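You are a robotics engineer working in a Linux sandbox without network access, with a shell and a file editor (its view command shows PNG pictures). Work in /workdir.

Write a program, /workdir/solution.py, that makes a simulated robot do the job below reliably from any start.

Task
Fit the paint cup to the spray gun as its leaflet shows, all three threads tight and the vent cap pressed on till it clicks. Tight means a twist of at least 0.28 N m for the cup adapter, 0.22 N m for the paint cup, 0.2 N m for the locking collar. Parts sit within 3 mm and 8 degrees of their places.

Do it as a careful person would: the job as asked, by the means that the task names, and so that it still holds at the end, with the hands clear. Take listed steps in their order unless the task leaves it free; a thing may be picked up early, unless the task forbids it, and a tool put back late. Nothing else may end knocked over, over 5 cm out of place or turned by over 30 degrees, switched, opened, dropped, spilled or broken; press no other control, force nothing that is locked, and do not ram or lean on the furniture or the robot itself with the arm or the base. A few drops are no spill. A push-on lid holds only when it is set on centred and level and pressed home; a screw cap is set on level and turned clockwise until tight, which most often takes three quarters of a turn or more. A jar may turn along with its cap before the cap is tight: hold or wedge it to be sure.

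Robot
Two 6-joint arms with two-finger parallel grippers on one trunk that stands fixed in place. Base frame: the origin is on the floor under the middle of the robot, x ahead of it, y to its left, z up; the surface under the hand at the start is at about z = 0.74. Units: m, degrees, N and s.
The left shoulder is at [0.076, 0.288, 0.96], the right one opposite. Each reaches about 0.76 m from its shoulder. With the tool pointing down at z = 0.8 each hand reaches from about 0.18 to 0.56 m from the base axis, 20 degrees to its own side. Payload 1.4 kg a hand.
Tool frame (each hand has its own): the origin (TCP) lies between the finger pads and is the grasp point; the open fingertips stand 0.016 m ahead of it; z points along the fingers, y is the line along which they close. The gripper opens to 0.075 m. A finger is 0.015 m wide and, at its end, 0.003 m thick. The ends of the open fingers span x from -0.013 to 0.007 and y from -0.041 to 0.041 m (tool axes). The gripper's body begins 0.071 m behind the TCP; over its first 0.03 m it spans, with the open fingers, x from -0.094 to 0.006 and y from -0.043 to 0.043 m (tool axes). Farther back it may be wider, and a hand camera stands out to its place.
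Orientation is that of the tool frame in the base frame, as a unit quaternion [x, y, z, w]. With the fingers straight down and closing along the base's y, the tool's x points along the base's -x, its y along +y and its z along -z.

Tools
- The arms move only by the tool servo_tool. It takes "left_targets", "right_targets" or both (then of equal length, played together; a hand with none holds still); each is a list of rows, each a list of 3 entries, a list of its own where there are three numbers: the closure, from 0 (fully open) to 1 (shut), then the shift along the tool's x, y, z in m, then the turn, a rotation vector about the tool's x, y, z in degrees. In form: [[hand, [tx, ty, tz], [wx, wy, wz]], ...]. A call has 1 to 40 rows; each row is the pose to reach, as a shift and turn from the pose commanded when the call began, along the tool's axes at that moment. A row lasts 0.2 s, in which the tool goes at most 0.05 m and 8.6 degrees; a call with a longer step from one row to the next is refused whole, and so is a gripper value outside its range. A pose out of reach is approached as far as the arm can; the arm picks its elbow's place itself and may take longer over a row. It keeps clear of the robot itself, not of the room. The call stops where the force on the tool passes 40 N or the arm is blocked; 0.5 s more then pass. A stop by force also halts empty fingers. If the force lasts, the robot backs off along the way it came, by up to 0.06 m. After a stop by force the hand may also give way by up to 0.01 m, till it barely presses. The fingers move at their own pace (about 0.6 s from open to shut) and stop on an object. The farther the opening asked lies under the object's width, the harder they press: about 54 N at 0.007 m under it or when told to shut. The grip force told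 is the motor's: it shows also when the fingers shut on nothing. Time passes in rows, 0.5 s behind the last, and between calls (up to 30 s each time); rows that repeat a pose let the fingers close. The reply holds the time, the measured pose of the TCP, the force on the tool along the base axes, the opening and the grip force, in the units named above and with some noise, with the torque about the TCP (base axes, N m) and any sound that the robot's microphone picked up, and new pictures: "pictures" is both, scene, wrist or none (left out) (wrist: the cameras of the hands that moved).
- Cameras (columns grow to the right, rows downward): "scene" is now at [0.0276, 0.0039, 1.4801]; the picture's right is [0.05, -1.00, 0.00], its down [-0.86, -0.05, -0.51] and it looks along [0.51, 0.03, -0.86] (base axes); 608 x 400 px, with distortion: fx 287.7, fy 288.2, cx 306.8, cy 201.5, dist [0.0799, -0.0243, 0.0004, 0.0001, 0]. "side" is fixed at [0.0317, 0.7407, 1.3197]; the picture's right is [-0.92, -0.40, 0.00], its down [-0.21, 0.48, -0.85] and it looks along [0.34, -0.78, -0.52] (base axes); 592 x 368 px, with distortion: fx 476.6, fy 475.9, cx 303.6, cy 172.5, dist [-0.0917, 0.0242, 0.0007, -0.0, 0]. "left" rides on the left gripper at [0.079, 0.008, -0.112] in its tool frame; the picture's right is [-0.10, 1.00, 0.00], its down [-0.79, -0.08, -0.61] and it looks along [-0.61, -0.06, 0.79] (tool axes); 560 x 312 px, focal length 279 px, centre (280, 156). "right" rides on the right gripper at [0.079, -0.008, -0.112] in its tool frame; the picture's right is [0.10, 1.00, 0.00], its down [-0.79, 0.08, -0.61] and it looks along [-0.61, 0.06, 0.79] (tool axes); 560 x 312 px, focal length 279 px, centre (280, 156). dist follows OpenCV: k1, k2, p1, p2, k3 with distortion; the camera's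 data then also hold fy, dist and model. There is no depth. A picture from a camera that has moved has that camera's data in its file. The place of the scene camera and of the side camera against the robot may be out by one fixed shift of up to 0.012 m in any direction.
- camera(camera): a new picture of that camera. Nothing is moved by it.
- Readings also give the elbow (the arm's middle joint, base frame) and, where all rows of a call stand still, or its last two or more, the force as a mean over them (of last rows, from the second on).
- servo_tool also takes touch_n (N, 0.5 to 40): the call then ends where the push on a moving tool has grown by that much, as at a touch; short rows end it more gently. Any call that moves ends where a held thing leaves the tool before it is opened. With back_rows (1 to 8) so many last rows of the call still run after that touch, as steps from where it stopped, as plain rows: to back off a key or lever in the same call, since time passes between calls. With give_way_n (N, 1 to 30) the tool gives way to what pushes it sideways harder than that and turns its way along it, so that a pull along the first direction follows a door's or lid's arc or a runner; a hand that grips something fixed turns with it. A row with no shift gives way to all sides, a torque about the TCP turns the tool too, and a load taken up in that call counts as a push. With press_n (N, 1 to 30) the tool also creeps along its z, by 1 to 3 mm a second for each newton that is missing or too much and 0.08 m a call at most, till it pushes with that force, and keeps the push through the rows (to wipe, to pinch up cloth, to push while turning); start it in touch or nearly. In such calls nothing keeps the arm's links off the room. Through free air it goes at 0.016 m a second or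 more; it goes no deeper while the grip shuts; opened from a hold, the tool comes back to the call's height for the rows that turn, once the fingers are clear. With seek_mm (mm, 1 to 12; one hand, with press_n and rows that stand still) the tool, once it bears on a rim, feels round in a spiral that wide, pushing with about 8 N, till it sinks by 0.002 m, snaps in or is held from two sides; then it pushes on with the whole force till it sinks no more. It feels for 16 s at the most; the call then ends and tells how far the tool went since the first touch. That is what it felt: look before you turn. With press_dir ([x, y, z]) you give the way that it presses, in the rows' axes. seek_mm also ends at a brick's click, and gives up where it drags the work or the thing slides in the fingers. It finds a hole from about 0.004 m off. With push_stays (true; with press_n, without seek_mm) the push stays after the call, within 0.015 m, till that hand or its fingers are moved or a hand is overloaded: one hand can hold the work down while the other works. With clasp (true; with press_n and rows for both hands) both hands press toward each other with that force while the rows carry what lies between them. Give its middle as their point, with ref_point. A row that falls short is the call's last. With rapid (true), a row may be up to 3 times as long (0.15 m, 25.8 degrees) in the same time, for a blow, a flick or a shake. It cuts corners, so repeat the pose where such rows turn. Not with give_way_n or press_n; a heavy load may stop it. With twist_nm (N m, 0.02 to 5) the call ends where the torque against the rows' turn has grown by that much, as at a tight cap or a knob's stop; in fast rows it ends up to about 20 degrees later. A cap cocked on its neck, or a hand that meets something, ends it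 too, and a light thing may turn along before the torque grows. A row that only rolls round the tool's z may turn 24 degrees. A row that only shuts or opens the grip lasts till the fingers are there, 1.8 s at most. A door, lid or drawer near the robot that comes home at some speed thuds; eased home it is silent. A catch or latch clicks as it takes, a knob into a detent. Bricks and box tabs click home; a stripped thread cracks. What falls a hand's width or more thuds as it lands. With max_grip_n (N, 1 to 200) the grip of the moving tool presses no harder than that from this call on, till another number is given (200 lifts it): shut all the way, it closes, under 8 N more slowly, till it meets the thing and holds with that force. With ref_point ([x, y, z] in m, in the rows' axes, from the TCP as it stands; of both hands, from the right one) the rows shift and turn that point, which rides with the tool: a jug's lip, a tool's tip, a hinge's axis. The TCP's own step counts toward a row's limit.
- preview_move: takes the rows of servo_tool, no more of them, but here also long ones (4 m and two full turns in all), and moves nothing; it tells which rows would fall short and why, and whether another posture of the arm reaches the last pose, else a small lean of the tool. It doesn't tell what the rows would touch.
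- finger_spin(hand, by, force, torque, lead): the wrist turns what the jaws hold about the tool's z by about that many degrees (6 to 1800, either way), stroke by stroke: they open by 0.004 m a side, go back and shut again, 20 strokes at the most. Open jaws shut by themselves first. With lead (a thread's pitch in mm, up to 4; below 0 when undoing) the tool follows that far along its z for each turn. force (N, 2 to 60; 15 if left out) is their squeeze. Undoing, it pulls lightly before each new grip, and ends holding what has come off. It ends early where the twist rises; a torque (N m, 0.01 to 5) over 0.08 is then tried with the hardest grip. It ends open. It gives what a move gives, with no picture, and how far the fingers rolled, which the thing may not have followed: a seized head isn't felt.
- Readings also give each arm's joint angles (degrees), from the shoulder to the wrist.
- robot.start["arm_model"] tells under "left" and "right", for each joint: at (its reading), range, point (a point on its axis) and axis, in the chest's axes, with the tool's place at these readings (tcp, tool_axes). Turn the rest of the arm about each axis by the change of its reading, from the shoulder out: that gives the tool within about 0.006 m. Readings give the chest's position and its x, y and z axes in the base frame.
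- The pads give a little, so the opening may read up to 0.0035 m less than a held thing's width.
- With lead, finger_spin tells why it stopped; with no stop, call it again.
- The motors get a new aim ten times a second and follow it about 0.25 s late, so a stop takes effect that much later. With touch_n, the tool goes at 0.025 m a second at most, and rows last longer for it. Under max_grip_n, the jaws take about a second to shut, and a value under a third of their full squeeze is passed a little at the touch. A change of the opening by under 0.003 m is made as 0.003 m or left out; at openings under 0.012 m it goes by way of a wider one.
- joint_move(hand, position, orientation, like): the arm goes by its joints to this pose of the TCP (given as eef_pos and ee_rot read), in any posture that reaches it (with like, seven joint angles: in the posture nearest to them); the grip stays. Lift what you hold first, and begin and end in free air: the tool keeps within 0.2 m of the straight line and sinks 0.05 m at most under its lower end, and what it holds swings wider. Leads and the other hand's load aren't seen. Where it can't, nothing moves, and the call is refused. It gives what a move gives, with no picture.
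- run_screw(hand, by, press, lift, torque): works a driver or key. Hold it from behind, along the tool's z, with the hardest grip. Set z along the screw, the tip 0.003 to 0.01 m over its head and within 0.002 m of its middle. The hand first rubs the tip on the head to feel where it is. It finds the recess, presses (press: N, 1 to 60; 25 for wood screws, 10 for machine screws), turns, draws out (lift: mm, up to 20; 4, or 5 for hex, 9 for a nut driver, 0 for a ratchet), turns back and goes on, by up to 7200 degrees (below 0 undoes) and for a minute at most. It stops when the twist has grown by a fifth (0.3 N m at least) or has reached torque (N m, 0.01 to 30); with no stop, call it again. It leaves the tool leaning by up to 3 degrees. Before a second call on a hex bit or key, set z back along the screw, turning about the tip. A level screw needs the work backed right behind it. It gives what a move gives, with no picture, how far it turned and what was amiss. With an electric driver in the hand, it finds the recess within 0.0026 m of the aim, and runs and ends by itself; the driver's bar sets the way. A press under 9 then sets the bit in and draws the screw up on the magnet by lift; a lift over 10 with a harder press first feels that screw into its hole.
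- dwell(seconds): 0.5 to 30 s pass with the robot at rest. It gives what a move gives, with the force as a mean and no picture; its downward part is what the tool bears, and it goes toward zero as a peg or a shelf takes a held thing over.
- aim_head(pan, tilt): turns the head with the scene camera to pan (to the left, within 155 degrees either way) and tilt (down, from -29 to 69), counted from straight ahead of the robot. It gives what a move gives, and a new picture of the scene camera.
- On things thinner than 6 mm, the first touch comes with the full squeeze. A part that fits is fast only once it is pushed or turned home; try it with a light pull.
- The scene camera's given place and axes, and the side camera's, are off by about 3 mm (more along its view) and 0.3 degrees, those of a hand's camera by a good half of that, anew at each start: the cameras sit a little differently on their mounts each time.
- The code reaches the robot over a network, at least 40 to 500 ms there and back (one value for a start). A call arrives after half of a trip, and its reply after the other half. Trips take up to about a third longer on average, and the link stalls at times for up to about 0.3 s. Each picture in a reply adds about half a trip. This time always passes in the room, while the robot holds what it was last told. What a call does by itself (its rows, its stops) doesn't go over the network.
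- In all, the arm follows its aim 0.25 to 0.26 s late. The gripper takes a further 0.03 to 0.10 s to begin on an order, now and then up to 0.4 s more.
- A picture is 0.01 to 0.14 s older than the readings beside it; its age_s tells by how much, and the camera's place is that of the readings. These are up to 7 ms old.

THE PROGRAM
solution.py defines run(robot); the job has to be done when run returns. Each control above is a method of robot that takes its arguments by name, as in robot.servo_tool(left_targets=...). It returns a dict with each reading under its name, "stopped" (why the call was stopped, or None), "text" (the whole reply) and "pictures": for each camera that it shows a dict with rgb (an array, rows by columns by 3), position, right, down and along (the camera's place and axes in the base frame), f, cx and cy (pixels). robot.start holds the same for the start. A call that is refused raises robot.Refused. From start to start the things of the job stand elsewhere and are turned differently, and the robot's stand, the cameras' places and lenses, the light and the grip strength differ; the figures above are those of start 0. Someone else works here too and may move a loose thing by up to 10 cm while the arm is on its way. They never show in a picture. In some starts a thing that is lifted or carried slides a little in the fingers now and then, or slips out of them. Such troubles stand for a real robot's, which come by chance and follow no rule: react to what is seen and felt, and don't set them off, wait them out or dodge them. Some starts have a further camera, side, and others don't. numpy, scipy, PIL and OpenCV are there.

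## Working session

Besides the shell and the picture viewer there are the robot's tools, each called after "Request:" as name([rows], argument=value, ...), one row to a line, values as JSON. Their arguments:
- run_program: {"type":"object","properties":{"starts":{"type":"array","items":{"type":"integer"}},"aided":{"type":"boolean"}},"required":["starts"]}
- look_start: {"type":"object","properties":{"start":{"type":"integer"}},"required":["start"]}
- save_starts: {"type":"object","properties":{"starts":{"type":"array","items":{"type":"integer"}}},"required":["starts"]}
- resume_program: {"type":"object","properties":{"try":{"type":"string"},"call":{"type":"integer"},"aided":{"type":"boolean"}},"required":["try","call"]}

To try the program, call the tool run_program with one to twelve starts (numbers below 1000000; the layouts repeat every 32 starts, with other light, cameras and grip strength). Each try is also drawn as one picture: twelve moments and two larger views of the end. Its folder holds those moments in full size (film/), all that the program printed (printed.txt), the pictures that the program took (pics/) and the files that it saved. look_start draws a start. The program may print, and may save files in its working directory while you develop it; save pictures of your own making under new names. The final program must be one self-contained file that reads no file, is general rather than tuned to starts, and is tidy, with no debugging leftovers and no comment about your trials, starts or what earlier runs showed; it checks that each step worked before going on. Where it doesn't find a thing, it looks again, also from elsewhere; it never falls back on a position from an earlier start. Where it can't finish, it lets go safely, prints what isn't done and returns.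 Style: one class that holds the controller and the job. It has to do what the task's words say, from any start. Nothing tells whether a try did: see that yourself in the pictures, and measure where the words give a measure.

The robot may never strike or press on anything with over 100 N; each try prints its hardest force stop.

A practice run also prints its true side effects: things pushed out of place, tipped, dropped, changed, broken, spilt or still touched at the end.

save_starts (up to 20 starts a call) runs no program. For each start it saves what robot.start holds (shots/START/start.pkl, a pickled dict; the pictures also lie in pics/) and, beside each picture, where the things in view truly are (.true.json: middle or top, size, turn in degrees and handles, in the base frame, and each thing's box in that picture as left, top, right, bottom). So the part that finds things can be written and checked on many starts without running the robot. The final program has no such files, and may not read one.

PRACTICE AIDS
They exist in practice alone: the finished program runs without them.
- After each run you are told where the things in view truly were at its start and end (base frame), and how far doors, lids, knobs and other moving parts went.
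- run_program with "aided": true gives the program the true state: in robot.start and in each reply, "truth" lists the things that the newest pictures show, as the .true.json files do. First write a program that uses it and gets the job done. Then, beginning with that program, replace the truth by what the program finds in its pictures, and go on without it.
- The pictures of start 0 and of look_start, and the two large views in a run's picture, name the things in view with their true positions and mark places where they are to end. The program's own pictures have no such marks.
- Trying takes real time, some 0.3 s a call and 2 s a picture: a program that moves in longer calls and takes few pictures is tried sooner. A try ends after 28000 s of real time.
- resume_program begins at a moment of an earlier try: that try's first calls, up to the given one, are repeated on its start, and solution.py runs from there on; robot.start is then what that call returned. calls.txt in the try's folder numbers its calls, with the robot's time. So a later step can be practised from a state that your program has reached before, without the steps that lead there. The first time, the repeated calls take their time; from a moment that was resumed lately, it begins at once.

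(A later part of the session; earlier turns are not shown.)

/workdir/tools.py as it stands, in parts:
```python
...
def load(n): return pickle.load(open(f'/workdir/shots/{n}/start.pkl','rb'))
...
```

```bash
cd /workdir && cat devj.py ex7.py b.sh build.sh tools.py c1.py; ls runs shots | head -80
```

```text
from job import *
import pickle, os, json, copy, time
from PIL import Image
np.set_printoptions(precision=1,suppress=True,linewidth=200)
def truth_body(name,t,axis=UP):
    sh=PARTS[name].shape; return body(sh,np.array(t['centre'])-sh.middle*np.array(axis),axis)
def leaflet_block(t):
    x,y,z=t['centre']; ax=about(2,np.radians(t['yaw']+90)); foot=np.array([x,y,0.74])-ax@[0.0965,0,0]
    return box((0,-0.21,0),(0.05,0.21,0.3),foot,ax@about(1,np.radians(27)))
def draw(view,things,nudge=0,size=240,others=(),half=None,at=None):
    t=things[0]; at=middle(t) if at is None else at; c=project(view,at+nudge); half=(half or t.shape.reach*1.15)*view.focal[0]/max(0.05,(at-view.eye)@view.axes[:,2])*(1+0.25*np.linalg.norm((c-view.centre)/view.focal)); s=size/2/half
    M=np.array([[-s,0,size/2+s*c[0]],[0,-s,size/2+s*c[1]]]) if view.camera in SIDE else np.array([[s,0,size/2-s*c[0]],[0,s,size/2-s*c[1]]])
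    im=cv2.warpAffine(view.rgb,M,(size,size),flags=cv2.INTER_CUBIC); im=(255*(im/255.)**0.7).astype(np.uint8)
    for t in things:
        e=seen_outline(t,view,[o for o in list(things)+list(others) if o is not t]); uv=(project(view,t.origin+e.points+nudge))@M[:,:2].T+M[:,2]
        for p,r in zip(uv,e.rim): cv2.circle(im,(int(round(p[0]*8)),int(round(p[1]*8))),5,(255,0,255) if r else (0,255,255),-1,8,3)
    return im
def sheet(ims,n=6,name='/workdir/tmp/m.png'):
    ims=list(ims)
    if not ims: return
    while len(ims)%n: ims.append(ims[0]*0)
    Image.fromarray(np.vstack([np.hstack(ims[i:i+n]) for i in range(0,len(ims),n)])).save(name)
SHAPES={'boss':BOSS,'spigot':SPIGOT,**{k:v.shape for k,v in PARTS.items()}}
class P(pickle.Pickler):
    def persistent_id(s,o):
        if isinstance(o,Record):
            for k,v in SHAPES.items():
                if o is v: return k
class U(pickle.Unpickler):
    def persistent_load(s,k): return SHAPES[k]
def dump(o,f):
    with open(f,'wb') as g: P(g).dump(o)
def undump(f):
    with open(f,'rb') as g: return U(g).load()
def revive(v):
    v.image=cv2.GaussianBlur(v.rgb.astype(np.float32),(0,0),0.6); v.maps={}; return v
NOISE=('left_','right_','clock','chest','head','left joints allow','right joints allow','hardest press','stops so far')
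class Dev(SprayGunJob):
    def __init__(s,robot):
        super().__init__(robot); s.T={}; s.n=0; s.ims=[]; s.views=[]; s.calls=[]; s.f=open('log.txt','w'); s.truth(); s.tag=''
    def truth(s):
        for t in s.reply.get('truth',[]): s.T[t['name']]=t
    def say(s,*a): print(f"[{s.n} {s.reply['clock']:.0f}]",*a,file=s.f,flush=True)
    def call(s,c,**k):
        r=super().call(c,**k); s.n+=1; s.truth(); s.calls.append((c,k,{a:b for a,b in r.items() if a!='pictures'},dict(s.aim)))
        t=[l for l in r['text'].split('\n') if l.strip() and not l.startswith(NOISE)]
        if c!='camera' and t: s.say('   >',' | '.join(t)[:400])
        return r
    def view(s,c,p):
        v=super().view(c,p); w=copy.copy(v); del w.image,w.maps; w.T=dict(s.T); w.n=s.n; w.tag=s.tag; w.state=copy.deepcopy([(k,t.origin,t.axis) for k,t in s.loose.items()]); s.views.append(w); return v
    def pic(s,im,text):
        cv2.putText(im,text,(2,12),0,0.42,(255,255,0)); s.ims.append(im)
    def note(s,what,name,*a):
        if what=='before':
            g=a[0]; s.say(what,name,'sup %.2f n %d'%(g.support,g.seen),'moved',(g.pivot-g.first_pivot)*1000,'vs truth',(g.pivot-s.T[name]['centre'])*1000 if name in s.T else '')
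        elif what=='line':
            gs,vs,off,ang=a; s.say(what,name,'sup %.2f %.2f n %d %d'%(gs[0].support,gs[1].support,gs[0].seen,gs[1].seen),'stack moved',(gs[0].pivot-gs[0].first_pivot)*1000,'ax',np.degrees(s.stack[0].axis[:2]),'part moved',(gs[1].pivot-gs[1].first_pivot)*1000,'off',off*1000,'ang %.1f'%ang)
            for v in vs: s.pic(draw(v,gs[1].things+s.stack,at=gs[1].things[0].origin,half=max(0.03,gs[1].things[0].shape.reach*1.5)),f'{s.n} {name}')
        else: s.say(what,name,*a)
    def show(s,h,tag=''):
        p,R=s.read_pose(h); r=s.reply; x=''
        if s.held[h] is not None and getattr(s,'name',None): x=(s.in_hand(h).origin-s.seat(s.name).origin)*1000
        s.say(tag,'part',x,'tcp',s.pose(h)[0]*1000,'lag',(p-s.aim[h][0])*1000,'F',r[h+'_ft_force'],'T',r[h+'_torque'],'w',r[h+'_grip_width'],r[h+'_finger_force'])
    def tr(s,name):
        t,g=s.T[name],s.T['spray gun']; s.say('   truth',name,'foot',(np.array(t['centre'])-[g['centre'][0],g['centre'][1],0.861+PARTS[name].shape.middle])*1000,'yaw',t['yaw'],'tilt',t['tilt'],'gun',g['centre'],g['yaw'],g['tilt'])
    def checkpoint(s,**extra):
        dump(({k:v for k,v in vars(s).items() if k not in('robot','reply','ims','views','calls','f')},extra),f'cp{s.n}.pkl'); s.say('CHECKPOINT',s.n,list(extra))
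    def restore(s,f):
        d,extra=undump(f); vars(s).update(d); return extra
    def close(s):
        dump(s.views,'views.pkl'); pickle.dump(s.calls,open('calls.pkl','wb'))
        for i in range(0,len(s.ims),32): sheet(s.ims[i:i+32],8,f'sheet{i//32}.png')
    def setup(s):
        g=np.array(s.T['spray gun']['centre']); s.set_gun(body(BOSS,[g[0],g[1]+0.016,0.863]),0); bl=leaflet_block(s.T['spray gun leaflet']); s.blocks.append(bl)
        vs=s.calibrate()
        def multi(things,vs,lean):
            t=things[0]; near=sorted([v for v in vs if len(seen_outline(t,v).points)>0.7*seen_outline(t,v).whole],key=lambda v:np.linalg.norm(v.eye-t.origin))[:4]
            search(things,near,0.01); gr=group(things,0.003,lean); fit([gr],near); return gr
        b=multi(s.stack,vs,0.5); s.say('inlet',b.support,(b.things[0].origin-g)*1000); s.set_gun(b.things[0],0); s.blocks.append(bl)
        for k in PARTS:
            b=multi([truth_body(k,s.T[k])],vs,1); s.say(k,'%.2f'%b.support,(b.pivot-s.T[k]['centre'])*1000); s.loose[k]=b.things[0]
from devj import *
def descend(j,name,h,bearing):
    kit=PARTS[name]; entry=kit.entry-kit.seat; trim=np.zeros(3); up=j.stack[0].axis
    side,height=j.offset(name,h); level=height
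    def go(levels,force=0,wig=None):
        p,R=j.holding_pose(h,j.seat(name),bearing); P=p+trim+np.outer(levels,up)+(0 if wig is None else wig)
        return j.lean_on(h,P,[R]*len(P),np.multiply.outer(-np.array(force),up),j.held[h].origin)
    for want in (entry+0.008,entry+0.005,entry+0.002):
        l0=level; level-=max(height-want,0.001); go(np.linspace(l0,level,max(2,int((l0-level)/0.006)+2))[1:]); side,height=j.offset(name,h); trim-=0.7*side; j.show(h,'desc')
        if want>entry+0.004 and want<entry+0.006: j.note('line',name,*j.watch(h),np.zeros(3),0); s2,height=j.offset(name,h); trim-=(s2-side)*0.7; j.show(h,'seen')
    for i in range(2):
        level-=0.0025; go([level+0.001,level]); j.show(h,'enter'); side,height=j.offset(name,h)
    u,v=across(up)
    for amp in (0.002,0.004,0.006):
        if height<entry-0.002: break
        t=np.arange(20); a=amp*np.sin(np.pi*(t+0.5)/20)**0.5; wig=np.outer(a*np.cos(t*1.0),u)+np.outer(a*np.sin(t*1.0),v); wig[-1]=0
        go(np.full(20,entry-0.002),np.minimum(t+1,3),wig); j.show(h,f'wiggle {amp}'); side,height=j.offset(name,h)
    for i in range(10):
        go([height-0.003,height-0.006,height-0.006],[2,3,3]); j.show(h,'sink'); h0=height; side,height=j.offset(name,h)
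        if h0-height<0.0005: break
    return go
def run(robot):
    j=Dev(robot)
    try:
        j.setup(); j.checkpoint()
        for name in list(PARTS)[:2]:
            j.name=name; kit=PARTS[name]
            g=j.plan_fitting(name); h=g.hand; j.say(name,h,g.pitch,g.lowest,len(g.turns))
            ok=j.pick(name,g); j.show(h,f'picked {ok}')
            bearing=j.bring(name,g); j.tr(name); j.checkpoint(g=g,name=name,bearing=bearing)
            descend(j,name,h,bearing)
            j.note('line',name,*j.watch(h),np.zeros(3),0); j.show(h,'end'); j.tr(name); j.checkpoint(g=g,name=name,bearing=bearing)
            if kit.twist: break
            j.play(h,j.lead_in(h,j.read_pose(h))+[j.read_pose(h)])
            j.set_opening(h,2*kit.band[0]+0.012); j.held[h]=None; j.stack.append(j.seat(name)); j.slide(h,0.04*UP); j.look(h); j.tr(name)
    finally: j.close()
#!/bin/bash
cd /workdir; ./build.sh geo.py slf.py vis.py parts.py $( [ -f det.py ] && echo det.py ) job.py devj.py "$@"
#!/bin/bash
# usage: build.sh a.py b.py ... -> solution.py
cat "$@" | grep -v '^from \(kin\|cal\|lib\|vis\|tools\|geo\|job\|parts\|world\|det\|slf\|devj\) import' > /workdir/solution.py
python3 -m py_compile /workdir/solution.py
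import pickle, json, numpy as np, cv2
from PIL import Image
def load(n): return pickle.load(open(f'/workdir/shots/{n}/start.pkl','rb'))
def truth(n):
    T={}
    import glob
    for f in glob.glob(f'/workdir/shots/{n}/pics/*.true.json'):
        for t in json.load(open(f))['things']: T[t['name']]=t
    return T
def save(name,img,s=1):
    if s!=1: img=cv2.resize(img,None,fx=s,fy=s,interpolation=cv2.INTER_CUBIC)
    Image.fromarray(img).save('/workdir/tmp/'+name+'.png')
from devj import *
from tools import load,truth,save
import glob
def mk(cam,p):
    axes=np.c_[p['right'],p['down'],p['along']]
    return Record(camera=cam,rgb=p['rgb'],eye=np.array(p['position']),axes=Rotation.from_matrix(axes).as_matrix(),image=cv2.GaussianBlur(p['rgb'].astype(np.float32),(0,0),0.6),focal=np.array([p['f'],p.get('fy',p['f'])]),dist=p.get('dist'),centre=np.array([p['cx'],p['cy']])-0.5,slack=0.004,hands=[])
if __name__=='__main__':
  # hue / saturation of everything saturated near each part, and of the board
  ims=[]; W=500
  fig={k:np.zeros((400,720,3),np.uint8) for k in ('a',)}
  data={k:[] for k in list(PARTS)+['spray gun','wood','table']}
  for d in sorted(glob.glob('shots/*')):
    n=int(d.split('/')[1]); s=load(n); T=truth(n)
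    for cam in ('scene','side'):
        if cam not in s['pictures']: continue
        v=mk(cam,s['pictures'][cam]); vis={t['name'] for t in json.load(open(f'{d}/pics/000_{cam}.true.json'))['things'] if 'box' in t}
        g=np.array(T['spray gun']['centre'])
        for k,pts in (('wood',[g+[-0.1,y,-0.068] for y in(-0.1,0,0.1)]),):
            uv=project(v,np.array(pts))
            data[k].append(np.median(sample(v.image,uv[None])[0],0))
        for k in list(PARTS)+['spray gun']:
            if k not in vis: continue
            c=project(v,np.array(T[k]['centre'])); r=int(max(T[k]['size'])/2*v.focal[0]/np.linalg.norm(v.eye-T[k]['centre']))+3
            if not in_picture(v,c,r+1): continue
            crop=v.image[int(c[1])-r:int(c[1])+r+1,int(c[0])-r:int(c[0])+r+1].reshape(-1,3); sat=(crop.max(1)-crop.min(1))/(crop.max(1)+10)
            if k in('paint cup','cup liner','locking collar'): continue
            w=data['wood'][-1]; dd=np.linalg.norm(np.log(crop+8)-np.log(crop+8).mean(1,keepdims=True)-(np.log(w+8)-np.log(w+8).mean())*0.6,axis=1)
            data[k].append(np.median(crop[np.argsort(-dd)[:max(3,len(dd)//12)]],0))
  for k,a in data.items():
    if not a: continue
    a=np.array(a); h=cv2.cvtColor((a[None]/255).astype(np.float32),cv2.COLOR_RGB2HSV)[0]; hh=(h[:,0]+60)%360-60
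    print(k,len(a),'hue',np.percentile(hh,[3,15,50,85,97]),'sat',np.percentile(h[:,1]*100,[3,15,50,85,97]),'val',np.percentile(h[:,2]*100,[3,50,97]))
runs:
003_start0
004_start4
006_start31
006_start33
006_start4
007_start31
008_start11
008_start12
008_start15
008_start20
008_start27
008_start4
009_start4
010_start4
011_start4
012_start4
013_start33
013_start4

shots:
0
1
10
1005
11
12
13
14
15
16
17
18
19
2
20
2042
21
22
23
24
25
26
27
28
29
3
30
31
32
34
39
4
5
6
7
8
9
```

View /workdir/start0/pics/000_scene.png

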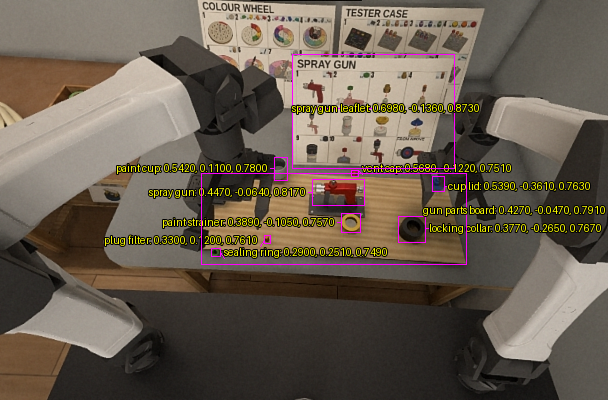

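View /workdir/start0/pics/000_side.png

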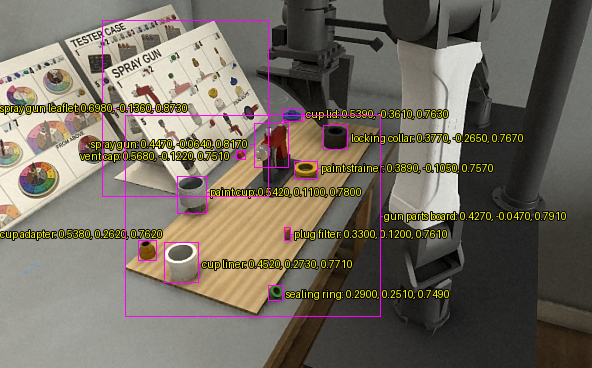

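```bash
cd /workdir && ls tmp pics | head -80; cat runs/013_start4/log.txt | cut -c1-260; ls runs/013_start4
```

```text
pics:

tmp:
all.txt
ba_006_start31.pkl
ba_006_start33.pkl
ba_006_start4.pkl
cal_006_start31.pkl
cal_006_start33.pkl
cal_006_start4.pkl
fd9.png
left.png
m.png
rc_007_start31.pkl
rc_008_start11.pkl
rc_008_start12.pkl
rc_008_start15.pkl
rc_008_start20.pkl
rc_008_start27.pkl
rc_008_start4.pkl
right.png
vw.pkl
[36 76] inlet 0.6197787808985965 [-1.8 16.9 44.1]
[36 76] sealing ring 0.63 [-3.   0.3 -2.2]
[36 76] cup adapter 0.65 [-3.1 -0.5 -1.4]
[36 76] plug filter 0.70 [-2.8 -0.8 -1.1]
[36 76] paint cup 0.63 [-3.  -0.6  0. ]
[36 76] cup liner 0.67 [-3.6  0.7 -0.7]
[36 76] paint strainer 0.72 [-3.8 -0.7 -0.5]
[36 76] cup lid 0.63 [-2.6 -0.9 -0. ]
[36 76] locking collar 0.75 [-3.5 -0.9 -1. ]
[36 76] vent cap 0.68 [-2.7 -0.3 -2.3]
[36 76] CHECKPOINT 36 []
[36 76] sealing ring left 15.0 0.0012000000000000344 33
[38 82] before sealing ring sup 0.80 n 111 moved [ 0.4 -0.3 -0.7] vs truth [-2.6 -1.5 -2.4]
[45 94] picked True part [ 63.9 115.1 -88.4] tcp [455.9 170.6 791.4] lag [-2.   2.6 -3.8] F [0.7, 0.0, -1.0] T [0.01, -0.03, -0.01] w 0.0207 22.3
[48 100] line sealing ring sup 0.63 0.71 n 265 119 stack moved [-0.1  0.  -0.2] ax [ 0.1 -0. ] part moved [-0.2  0.3 -0. ] off [0. 0. 0.] ang 0.0
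[48 100]    truth sealing ring foot [ 4. 15. 31.] yaw -61.0 tilt 0 gun [0.397, 0.036, 0.817] -90.0 0
[48 100] CHECKPOINT 48 ['g', 'name', 'bearing']
[49 102] desc part [ 0.2  0.1 21.6] tcp [390.8  55.8 903.1] lag [ 0.3  0.  -2. ] F [2.2, -1.5, 0.6] T [-0.04, 0.01, 0.02] w 0.0207 22.8
[50 103] desc part [-0.7  0.7 20.4] tcp [389.8  56.4 901.9] lag [-0.4  0.7 -2.2] F [0.8, 0.0, 0.4] T [0.01, 0.01, -0.02] w 0.0207 23.2
[51 104] line sealing ring sup 0.61 0.73 n 202 118 stack moved [-0.1 -0.  -0. ] ax [0.1 0. ] part moved [-0.1  0.1  0. ] off [0. 0. 0.] ang 0.0
[51 104] seen part [-0.7  0.8 20.5] tcp [389.8  56.4 901.9] lag [-0.4  0.7 -2.2] F [0.8, 0.2, -0.1] T [0.01, -0.01, -0.01] w 0.0207 22.5
[52 106] desc part [-0.1  0.1 20.4] tcp [390.3  55.7 901.8] lag [-0.5  0.8  0.1] F [1.2, -0.2, 0.0] T [0.0, 0.0, -0.01] w 0.0207 22.5
[53 107] enter part [ 0.4 -0.2 18.3] tcp [390.7  55.4 899.6] lag [-0.2  0.5  0.3] F [1.0, -0.9, -0.2] T [-0.01, 0.02, 0.0] w 0.0207 22.9
[54 109] enter part [-0.3 -0.  15.9] tcp [390.1  55.5 897.3] lag [-0.7  0.6  0.5] F [-0.1, -1.0, 0.2] T [0.0, 0.03, -0.02] w 0.0207 22.9
[55 114] wiggle 0.002 part [-0.4  0.8  5. ] tcp [390.1  56.2 886.4] lag [ 4.1 -1.9  0. ] F [0.9, -1.5, -0.3] T [-0.02, 0.01, -0.02] w 0.0207 22.7
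[56 115] sink part [-0.6  0.6 -0.3] tcp [389.8  56.1 881.2] lag [ 4.2 -2.2  9.4] F [0.1, 0.4, 5.2] T [-0.09, 0.0, -0.01] w 0.0207 23.2
[57 117] sink part [-0.2  1.  -0.3] tcp [390.   56.5 881. ] lag [ 4.4 -1.8 14.1] F [-0.5, 0.5, 6.8] T [-0.05, -0.01, -0.01] w 0.0207 22.7
[58 118] line sealing ring sup 0.61 0.73 n 153 90 stack moved [-0.1  0.2  0.1] ax [0.5 0.2] part moved [ 0.2  0.1 -0.3] off [0. 0. 0.] ang 0.0
[58 118] end part [-0.4  0.   0. ] tcp [389.9  56.5 881. ] lag [ 4.3 -1.8 14.1] F [-0.7, -0.3, 5.5] T [-0.02, 0.02, -0.01] w 0.0207 22.5
[58 118]    truth sealing ring foot [-1. 17.  2.] yaw -61.0 tilt 0 gun [0.397, 0.036, 0.817] -90.0 0
[58 118] CHECKPOINT 58 ['g', 'name', 'bearing']
[62 123]    truth sealing ring foot [-1. 17.  2.] yaw -61.0 tilt 0 gun [0.397, 0.036, 0.817] -90.0 0
[62 123] cup adapter left 45.0 0.0020000000000000347 32
[64 129] before cup adapter sup 0.71 n 184 moved [0.5 1.5 0.8] vs truth [-1.1  0.9 -4.1]
[71 140] picked True part [ -1.2  95.4 -97.4] tcp [394.  153.6 789.3] lag [-2.1  0.5 -3.8] F [-0.3, -0.7, -1.2] T [-0.03, 0.02, 0.0] w 0.0258 22.4
[74 146] line cup adapter sup 0.65 0.72 n 335 208 stack moved [-0.1  0.1  0.2] ax [0.4 0.3] part moved [ 0.2 -0.8 -0.1] off [0. 0. 0.] ang 0.0
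[74 146]    truth cup adapter foot [-2. 19. 28.] yaw 150.0 tilt 2 gun [0.397, 0.036, 0.817] -90.0 0
[74 146] CHECKPOINT 74 ['g', 'name', 'bearing']
[75 147] desc part [-3.2  2.4 12.8] tcp [386.   59.2 899.9] lag [-3.3  2.3 -2.5] F [1.8, -0.4, 0.4] T [0.05, 0.03, 0.0] w 0.0258 23.9
[76 148] desc part [-2.4  1.6 11. ] tcp [386.8  58.3 898.1] lag [-4.8  3.1 -3.2] F [-0.8, 0.4, -0.9] T [0.05, 0.0, 0.02] w 0.0258 22.8
[77 150] line cup adapter sup 0.68 0.70 n 287 208 stack moved [ 0.1 -0.2 -0. ] ax [0.4 0.2] part moved [ 0.3 -0.2  0.2] off [0. 0. 0.] ang 0.0
[77 150] seen part [-2.5  2.  11. ] tcp [386.9  58.4 898.3] lag [-4.7  3.2 -3.1] F [-0.8, 0.2, -1.8] T [0.02, 0.02, -0.01] w 0.0258 23.1
[78 151] desc part [-0.8  0.7  9.8] tcp [388.6  57.  897.1] lag [-5.   3.7 -3.4] F [0.0, 0.5, -0.6] T [0.01, 0.0, -0.02] w 0.0258 23.4
[79 153] enter part [ 1.5 -1.1  9.4] tcp [390.7  55.2 896.6] lag [-3.3  2.2 -1.6] F [2.2, -0.6, -0.3] T [0.02, 0.01, -0.04] w 0.0258 22.8
[80 154] enter part [ 2.8 -1.5  8.4] tcp [392.   54.9 895.6] lag [-2.   1.9 -0.2] F [0.4, -0.7, -0.3] T [0.0, 0.01, 0.01] w 0.0258 23.1
[81 159] wiggle 0.002 part [ 3.2 -1.5  7.3] tcp [392.2  54.9 894.4] lag [11.5 -7.1 16.5] F [-0.7, 0.4, 4.0] T [-0.01, -0.03, -0.01] w 0.0258 23.2
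[82 164] wiggle 0.004 part [ 6.3 -2.   7.4] tcp [395.2  54.5 894.5] lag [14.6 -7.6 16.4] F [0.3, -0.5, 3.4] T [0.01, 0.01, 0.03] w 0.0258 22.9
[83 169] wiggle 0.006 part [ 5.4 -3.5  6.9] tcp [394.3  52.9 894.1] lag [13.7 -9.  15.9] F [0.8, 0.3, 4.2] T [-0.03, -0.04, 0.0] w 0.0258 23.0
[84 171] sink part [ 6.5 -2.6  7. ] tcp [395.3  53.9 894.1] lag [15.  -8.1 20.6] F [-2.0, 2.0, 2.6] T [-0.05, -0.03, 0.0] w 0.0258 22.9
[85 172] line cup adapter sup 0.66 0.74 n 269 213 stack moved [ 0.1  0.2 -0. ] ax [0.2 0. ] part moved [ 0.1 -0.2  0. ] off [0. 0. 0.] ang 0.0
[85 172] end part [ 5.1 -4.5  7.9] tcp [395.   53.3 894.1] lag [14.7 -8.8 20.6] F [-1.6, 0.4, 4.2] T [-0.01, -0.04, 0.02] w 0.0258 23.5
[85 172]    truth cup adapter foot [ 5. 12. 18.] yaw 150.0 tilt 1 gun [0.397, 0.036, 0.817] -90.0 0
[85 172] CHECKPOINT 85 ['g', 'name', 'bearing']
calls.pkl
calls.txt
cp36.pkl
cp48.pkl
cp58.pkl
cp74.pkl
cp85.pkl
film
film.png
log.txt
pics
printed.txt
sheet0.png
solution.py
views.pkl
```

```bash
cd /workdir && cat runs/013_start33/log.txt | cut -c1-260; python3 -c "
import pickle
c=pickle.load(open('runs/013_start33/calls.pkl','rb'))
print(c[-3][2]['text'])
print(c[-3][2].keys())
"; cat shots/4/pics/000_scene.true.json | head -c 2500
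```

```text
[36 69] inlet 0.5687235384943328 [-2.9 17.9 43.9]
[36 69] sealing ring 0.71 [-6.5 -3.6  3.1]
[36 69] cup adapter 0.74 [-5.   0.8 -4.8]
[36 69] plug filter 0.61 [-5.1  0.7 -3.3]
[36 69] paint cup 0.67 [-5.6 -0.5 -2.4]
[36 69] cup liner 0.76 [-4.2  0.7 -0.8]
[36 69] paint strainer 0.71 [-4.   1.4  1.4]
[36 69] cup lid 0.68 [-5.4 -0.  -3.2]
[36 69] locking collar 0.72 [-4.3  0.3  1.2]
[36 69] vent cap 0.66 [-4.   1.1  0. ]
[36 69] CHECKPOINT 36 []
[36 69] sealing ring left 0.0 0.0012000000000000352 48
[38 75] before sealing ring sup 0.75 n 111 moved [ 0.6  0.9 -2.2] vs truth [-5.4 -2.2  0.9]
[43 82] picked True part [-88.6 324.2 -82.7] tcp [254.8 426.9 794.1] lag [-0.6 -1.6 -2.7] F [-0.4, -0.2, -0.3] T [0.02, -0.04, 0.0] w 0.0205 21.8
[46 92] line sealing ring sup 0.57 0.65 n 212 123 stack moved [-0.2 -0.   0.2] ax [ 0.5 -0. ] part moved [ 0.4 -0.2 -0.3] off [0. 0. 0.] ang 0.0
[46 92]    truth sealing ring foot [ 0. 16. 31.] yaw 31.0 tilt 1 gun [0.347, 0.086, 0.817] -90.0 0
[46 92] CHECKPOINT 46 ['g', 'name', 'bearing']
[47 94] desc part [ 0.6 -0.2 27.2] tcp [344.1 105.9 905.8] lag [ 0.3 -0.1  3.2] F [-0.7, 0.1, 1.4] T [0.02, 0.02, -0.01] w 0.0205 22.2
[48 95] desc part [ 1.   0.1 20.5] tcp [344.5 106.1 899.1] lag [ 1.  -0.   2.6] F [1.6, -0.9, 0.5] T [0.02, 0.04, 0.03] w 0.0205 22.6
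[49 96] line sealing ring sup 0.48 0.65 n 201 121 stack moved [-0.3  0.  -0. ] ax [0.5 0.1] part moved [ 0.5 -0.3 -0.2] off [0. 0. 0.] ang 0.0
[49 96] seen part [-0.6  0.2 20.4] tcp [344.1 106.1 898.8] lag [ 0.6 -0.   2.3] F [0.3, 0.1, -0.3] T [-0.01, 0.0, -0.02] w 0.0205 22.5
[50 97] desc part [ 0.2 -1.  17.4] tcp [344.9 105.1 895.7] lag [-0.3 -0.9  1.9] F [-0.2, 0.1, 0.6] T [0.0, 0.03, 0.0] w 0.0205 22.2
[51 98] enter part [ 1.  -1.3 16.5] tcp [345.6 104.8 894.8] lag [ 0.5 -1.9  3.6] F [0.1, -1.5, 3.1] T [0.0, 0.01, 0.0] w 0.0205 22.0
[52 100] enter part [ 1.1 -1.2 16.6] tcp [345.6 104.9 894.9] lag [ 0.5 -1.8  6.1] F [0.2, -0.5, 4.8] T [0.0, -0.02, 0.02] w 0.0205 22.6
[53 104] wiggle 0.002 part [ 0.9 -1.3 16.5] tcp [345.4 104.9 894.8] lag [ 0.9 -1.9  8.5] F [0.1, -0.7, 3.6] T [-0.02, -0.03, -0.02] w 0.0205 22.4
[54 109] wiggle 0.004 part [ 1.1 -0.9 16.4] tcp [345.7 105.3 894.8] lag [ 1.2 -1.5  8.5] F [-0.2, -0.9, 3.7] T [-0.01, 0.02, 0.01] w 0.0205 21.9
[55 114] wiggle 0.006 part [ 1.1 -0.6 16.5] tcp [345.7 105.6 894.8] lag [ 1.2 -1.2  8.5] F [2.5, -2.5, 5.2] T [-0.01, 0.03, 0.03] w 0.0205 21.9
[56 115] sink part [ 0.5 -1.2 16.3] tcp [345.2 104.9 894.6] lag [ 0.7 -1.9 11.9] F [0.9, -0.5, 7.3] T [0.02, 0.01, 0.0] w 0.0205 21.6
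[57 116] line sealing ring sup 0.45 0.62 n 174 119 stack moved [0.1 0.2 0.1] ax [0.7 0.1] part moved [ 0.1  0.3 -0.2] off [0. 0. 0.] ang 0.0
[57 116] end part [-0.6  0.1 16. ] tcp [345.2 104.9 894.6] lag [ 0.7 -1.9 11.9] F [0.1, -0.5, 5.5] T [0.0, 0.02, 0.0] w 0.0205 22.3
[57 116]    truth sealing ring foot [ 2. 14. 18.] yaw 30.0 tilt 1 gun [0.347, 0.086, 0.817] -90.0 0
[57 116] CHECKPOINT 57 ['g', 'name', 'bearing']
[59 119]    > heard: thud
[61 121]    truth sealing ring foot [  46.  -17. -106.] yaw 88.0 tilt 90 gun [0.347, 0.086, 0.817] -90.0 0
[61 121] cup adapter left 0.0 0.0050000000000000365 48
[63 125] before cup adapter sup 0.68 n 184 moved [-1.   0.2  1.5] vs truth [-5.1  1.5 -3.8]
[67 132] picked True part [  98.1  153.1 -101. ] tcp [444.3 256.1 786.8] lag [-0.6  0.3 -5.5] F [-0.4, 0.1, -0.2] T [-0.02, -0.02, 0.03] w 0.0262 20.1
[70 142] line cup adapter sup 0.57 0.65 n 258 238 stack moved [-0.1  0.   0.3] ax [0.6 0.2] part moved [-0.   0.5  0.7] off [0. 0. 0.] ang 0.0
[70 142]    truth cup adapter foot [ 3. 14. 29.] yaw -161.0 tilt 0 gun [0.347, 0.086, 0.817] -90.0 0
[70 142] CHECKPOINT 70 ['g', 'name', 'bearing']
[71 143] desc part [-0.   1.1 14.6] tcp [344.3 107.9 903.1] lag [-0.1  1.  -1.4] F [2.2, -1.4, -0.3] T [0.05, 0.05, -0.02] w 0.0262 20.5
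[72 144] desc part [-0.7  0.3 13.3] tcp [343.6 107.1 901.8] lag [-0.9  0.9 -1.1] F [0.4, -0.5, -1.1] T [0.01, 0.0, 0.03] w 0.0262 20.3
[73 145] line cup adapter sup 0.52 0.64 n 200 231 stack moved [ 0.2 -0.1  0.1] ax [0.5 0.2] part moved [-0.3  0.2  0.4] off [0. 0. 0.] ang 0.0
[73 145] seen part [-0.8  0.2 13.7] tcp [343.6 107.1 901.9] lag [-0.9  0.9 -1. ] F [0.9, 0.7, -0.8] T [0.01, 0.02, 0.03] w 0.0262 20.3
[74 147] desc part [ 1.1 -0.4 12. ] tcp [345.4 106.6 900.2] lag [0.2 0.4 1.2] F [0.2, -1.2, -1.4] T [0.03, -0.02, -0.01] w 0.0262 20.9
[75 148] enter part [ 0.7 -1.5  9.9] tcp [344.9 105.5 898.1] lag [ 0.5 -1.   1.7] F [1.1, 0.2, 0.8] T [0.01, 0.01, -0.05] w 0.0262 20.9
[76 149] enter part [ 0.3 -0.2  6.2] tcp [344.5 106.8 894.4] lag [0.1 0.3 0.5] F [0.0, -0.1, -0.3] T [0.01, 0.04, 0.03] w 0.0262 19.9
[77 154] wiggle 0.002 part [0.1 0.  2.8] tcp [344.5 107.  891. ] lag [1.2 0.7 3. ] F [0.1, -0.2, 1.1] T [-0.07, 0.02, 0.03] w 0.0262 20.6
[78 155] sink part [0.5 0.1 2.3] tcp [344.9 107.1 890.5] lag [ 1.7  0.8 11.7] F [0.6, -1.0, 7.9] T [-0.1, 0.04, 0.0] w 0.0262 20.8
[79 156] sink part [ 0.5 -0.2  2.2] tcp [344.8 106.8 890.4] lag [ 1.6  0.6 12.1] F [0.9, 0.2, 5.8] T [-0.03, 0.07, -0.03] w 0.0262 20.9
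[80 158] line cup adapter sup 0.62 0.65 n 126 239 stack moved [-0.2  0.1  0.1] ax [0.3 0.3] part moved [-0.3  0.2  0.2] off [0. 0. 0.] ang 0.0
[80 158] end part [ 0.1 -0.2  2.4] tcp [344.6 106.6 890.6] lag [ 1.4  0.4 12.2] F [0.1, 0.7, 4.8] T [-0.06, 0.07, -0.02] w 0.0262 20.6
[80 158]    truth cup adapter foot [ 0. 18. 13.] yaw -161.0 tilt 0 gun [0.347, 0.085, 0.817] -90.0 0
[80 158] CHECKPOINT 80 ['g', 'name', 'bearing']
clock: 155.1
left_eef_pos: [0.3495, 0.1084, 0.8946]
left_ee_rot: [0.519, 0.855, 0.012, -0.002]
left_ft_force: [0.6, -1.0, 7.9]
left_torque: [-0.1, 0.04, 0.0]
left_grip_width: 0.0262
left_finger_force: 20.8
left_joint angles: [37.3, 27.7, 0.0, 89.7, 63.0, 91.4, -25.3]
left_elbow: [0.1741, 0.214, 1.1939]
right_eef_pos: [0.4026, -0.063, 0.9437]
right_ee_rot: [0.741, -0.532, -0.328, -0.244]
right_ft_force: [-0.6, -0.5, -0.3]
right_torque: [0.01, 0.0, -0.01]
right_grip_width: 0.0749
right_finger_force: 0.1
right_joint angles: [21.5, 27.7, 0.0, 83.5, 64.4, 41.8, -85.1]
right_elbow: [0.193, -0.2479, 1.194]
left joints allow a turn about the tool's z of: [90.0, -150.0]
chest position: [-0.0001, 0.0001, 0.96]
chest axes: [[1.0, 0.0, 0.0001], [0.0, 1.0, 0.0], [-0.0001, 0.0, 1.0]]
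head pan, tilt: [20.4, 65.5]
dict_keys(['stopped', 'text', 'clock', 'left_eef_pos', 'left_ee_rot', 'left_ft_force', 'left_torque', 'left_grip_width', 'left_finger_force', 'left_joint angles', 'left_elbow', 'right_eef_pos', 'right_ee_rot', 'right_ft_force', 'right_torque', 'right_grip_width', 'right_finger_force', 'right_joint angles', 'right_elbow', "left joints allow a turn about the tool's z of", 'chest position', 'chest axes', 'head pan, tilt', 'truth'])
{"time_s": 0.0, "things": [{"name": "sealing ring", "centre": [0.463, 0.169, 0.753], "size": [0.022, 0.021, 0.008], "yaw": -56.0, "tilt": 0, "foot_top_z": [0.749, 0.757]}, {"name": "plug filter", "centre": [0.289, 0.086, 0.761], "size": [0.012, 0.012, 0.024], "yaw": 178.0, "tilt": 0, "foot_top_z": [0.749, 0.773], "box": [308, 206, 311, 212]}, {"name": "cup liner", "centre": [0.337, 0.351, 0.771], "size": [0.052, 0.051, 0.045], "yaw": 131.0, "tilt": 0, "foot_top_z": [0.749, 0.794], "box": [228, 165, 247, 183]}, {"name": "paint strainer", "centre": [0.499, -0.193, 0.757], "size": [0.052, 0.051, 0.017], "yaw": -7.0, "tilt": 0, "foot_top_z": [0.749, 0.766], "box": [397, 167, 414, 183]}, {"name": "cup lid", "centre": [0.33, -0.093, 0.763], "size": [0.052, 0.052, 0.029], "yaw": 57.0, "tilt": 0, "foot_top_z": [0.749, 0.778], "box": [358, 205, 375, 220]}, {"name": "cup adapter", "centre": [0.395, 0.147, 0.762], "size": [0.027, 0.027, 0.026], "yaw": 95.0, "tilt": 0, "foot_top_z": [0.749, 0.775], "box": [297, 173, 304, 182]}, {"name": "paint cup", "centre": [0.251, 0.025, 0.78], "size": [0.052, 0.052, 0.062], "yaw": -136.0, "tilt": 0, "foot_top_z": [0.749, 0.811], "box": [317, 211, 335, 232]}, {"name": "locking collar", "centre": [0.496, -0.101, 0.767], "size": [0.058, 0.057, 0.037], "yaw": -81.0, "tilt": 0, "foot_top_z": [0.749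, 0.786], "box": [369, 158, 389, 179]}, {"name": "vent cap", "centre": [0.46, -0.274, 0.756], "size": [0.02, 0.02, 0.014], "yaw": 125.0, "tilt": 0, "foot_top_z": [0.749, 0.763], "box": [424, 188, 432, 195]}, {"name": "spray gun", "centre": [0.397, 0.036, 0.817], "size": [0.127, 0.031, 0.124], "yaw": -90.0, "tilt": 0, "foot_top_z": [0.755, 0.879], "box": [315, 162, 357, 187]}, {"name": "gun parts board", "centre": [0.377, 0.053, 0.791], "size": [0.7, 0.26, 0.103], "yaw": -90.0, "tilt": 0, "foot_top_z": [0.74, 0.843], "box": [215, 136, 436, 257]}, {"name": "spray gun leaflet", "centre": [0.661, 0.047, 0.873], "size": [0.42, 0.193, 0.265], "yaw": -91.0, "tilt": 0, "foot_top_z": [0.74, 1.005], "box": [292, 33, 440, 161]}]}
```

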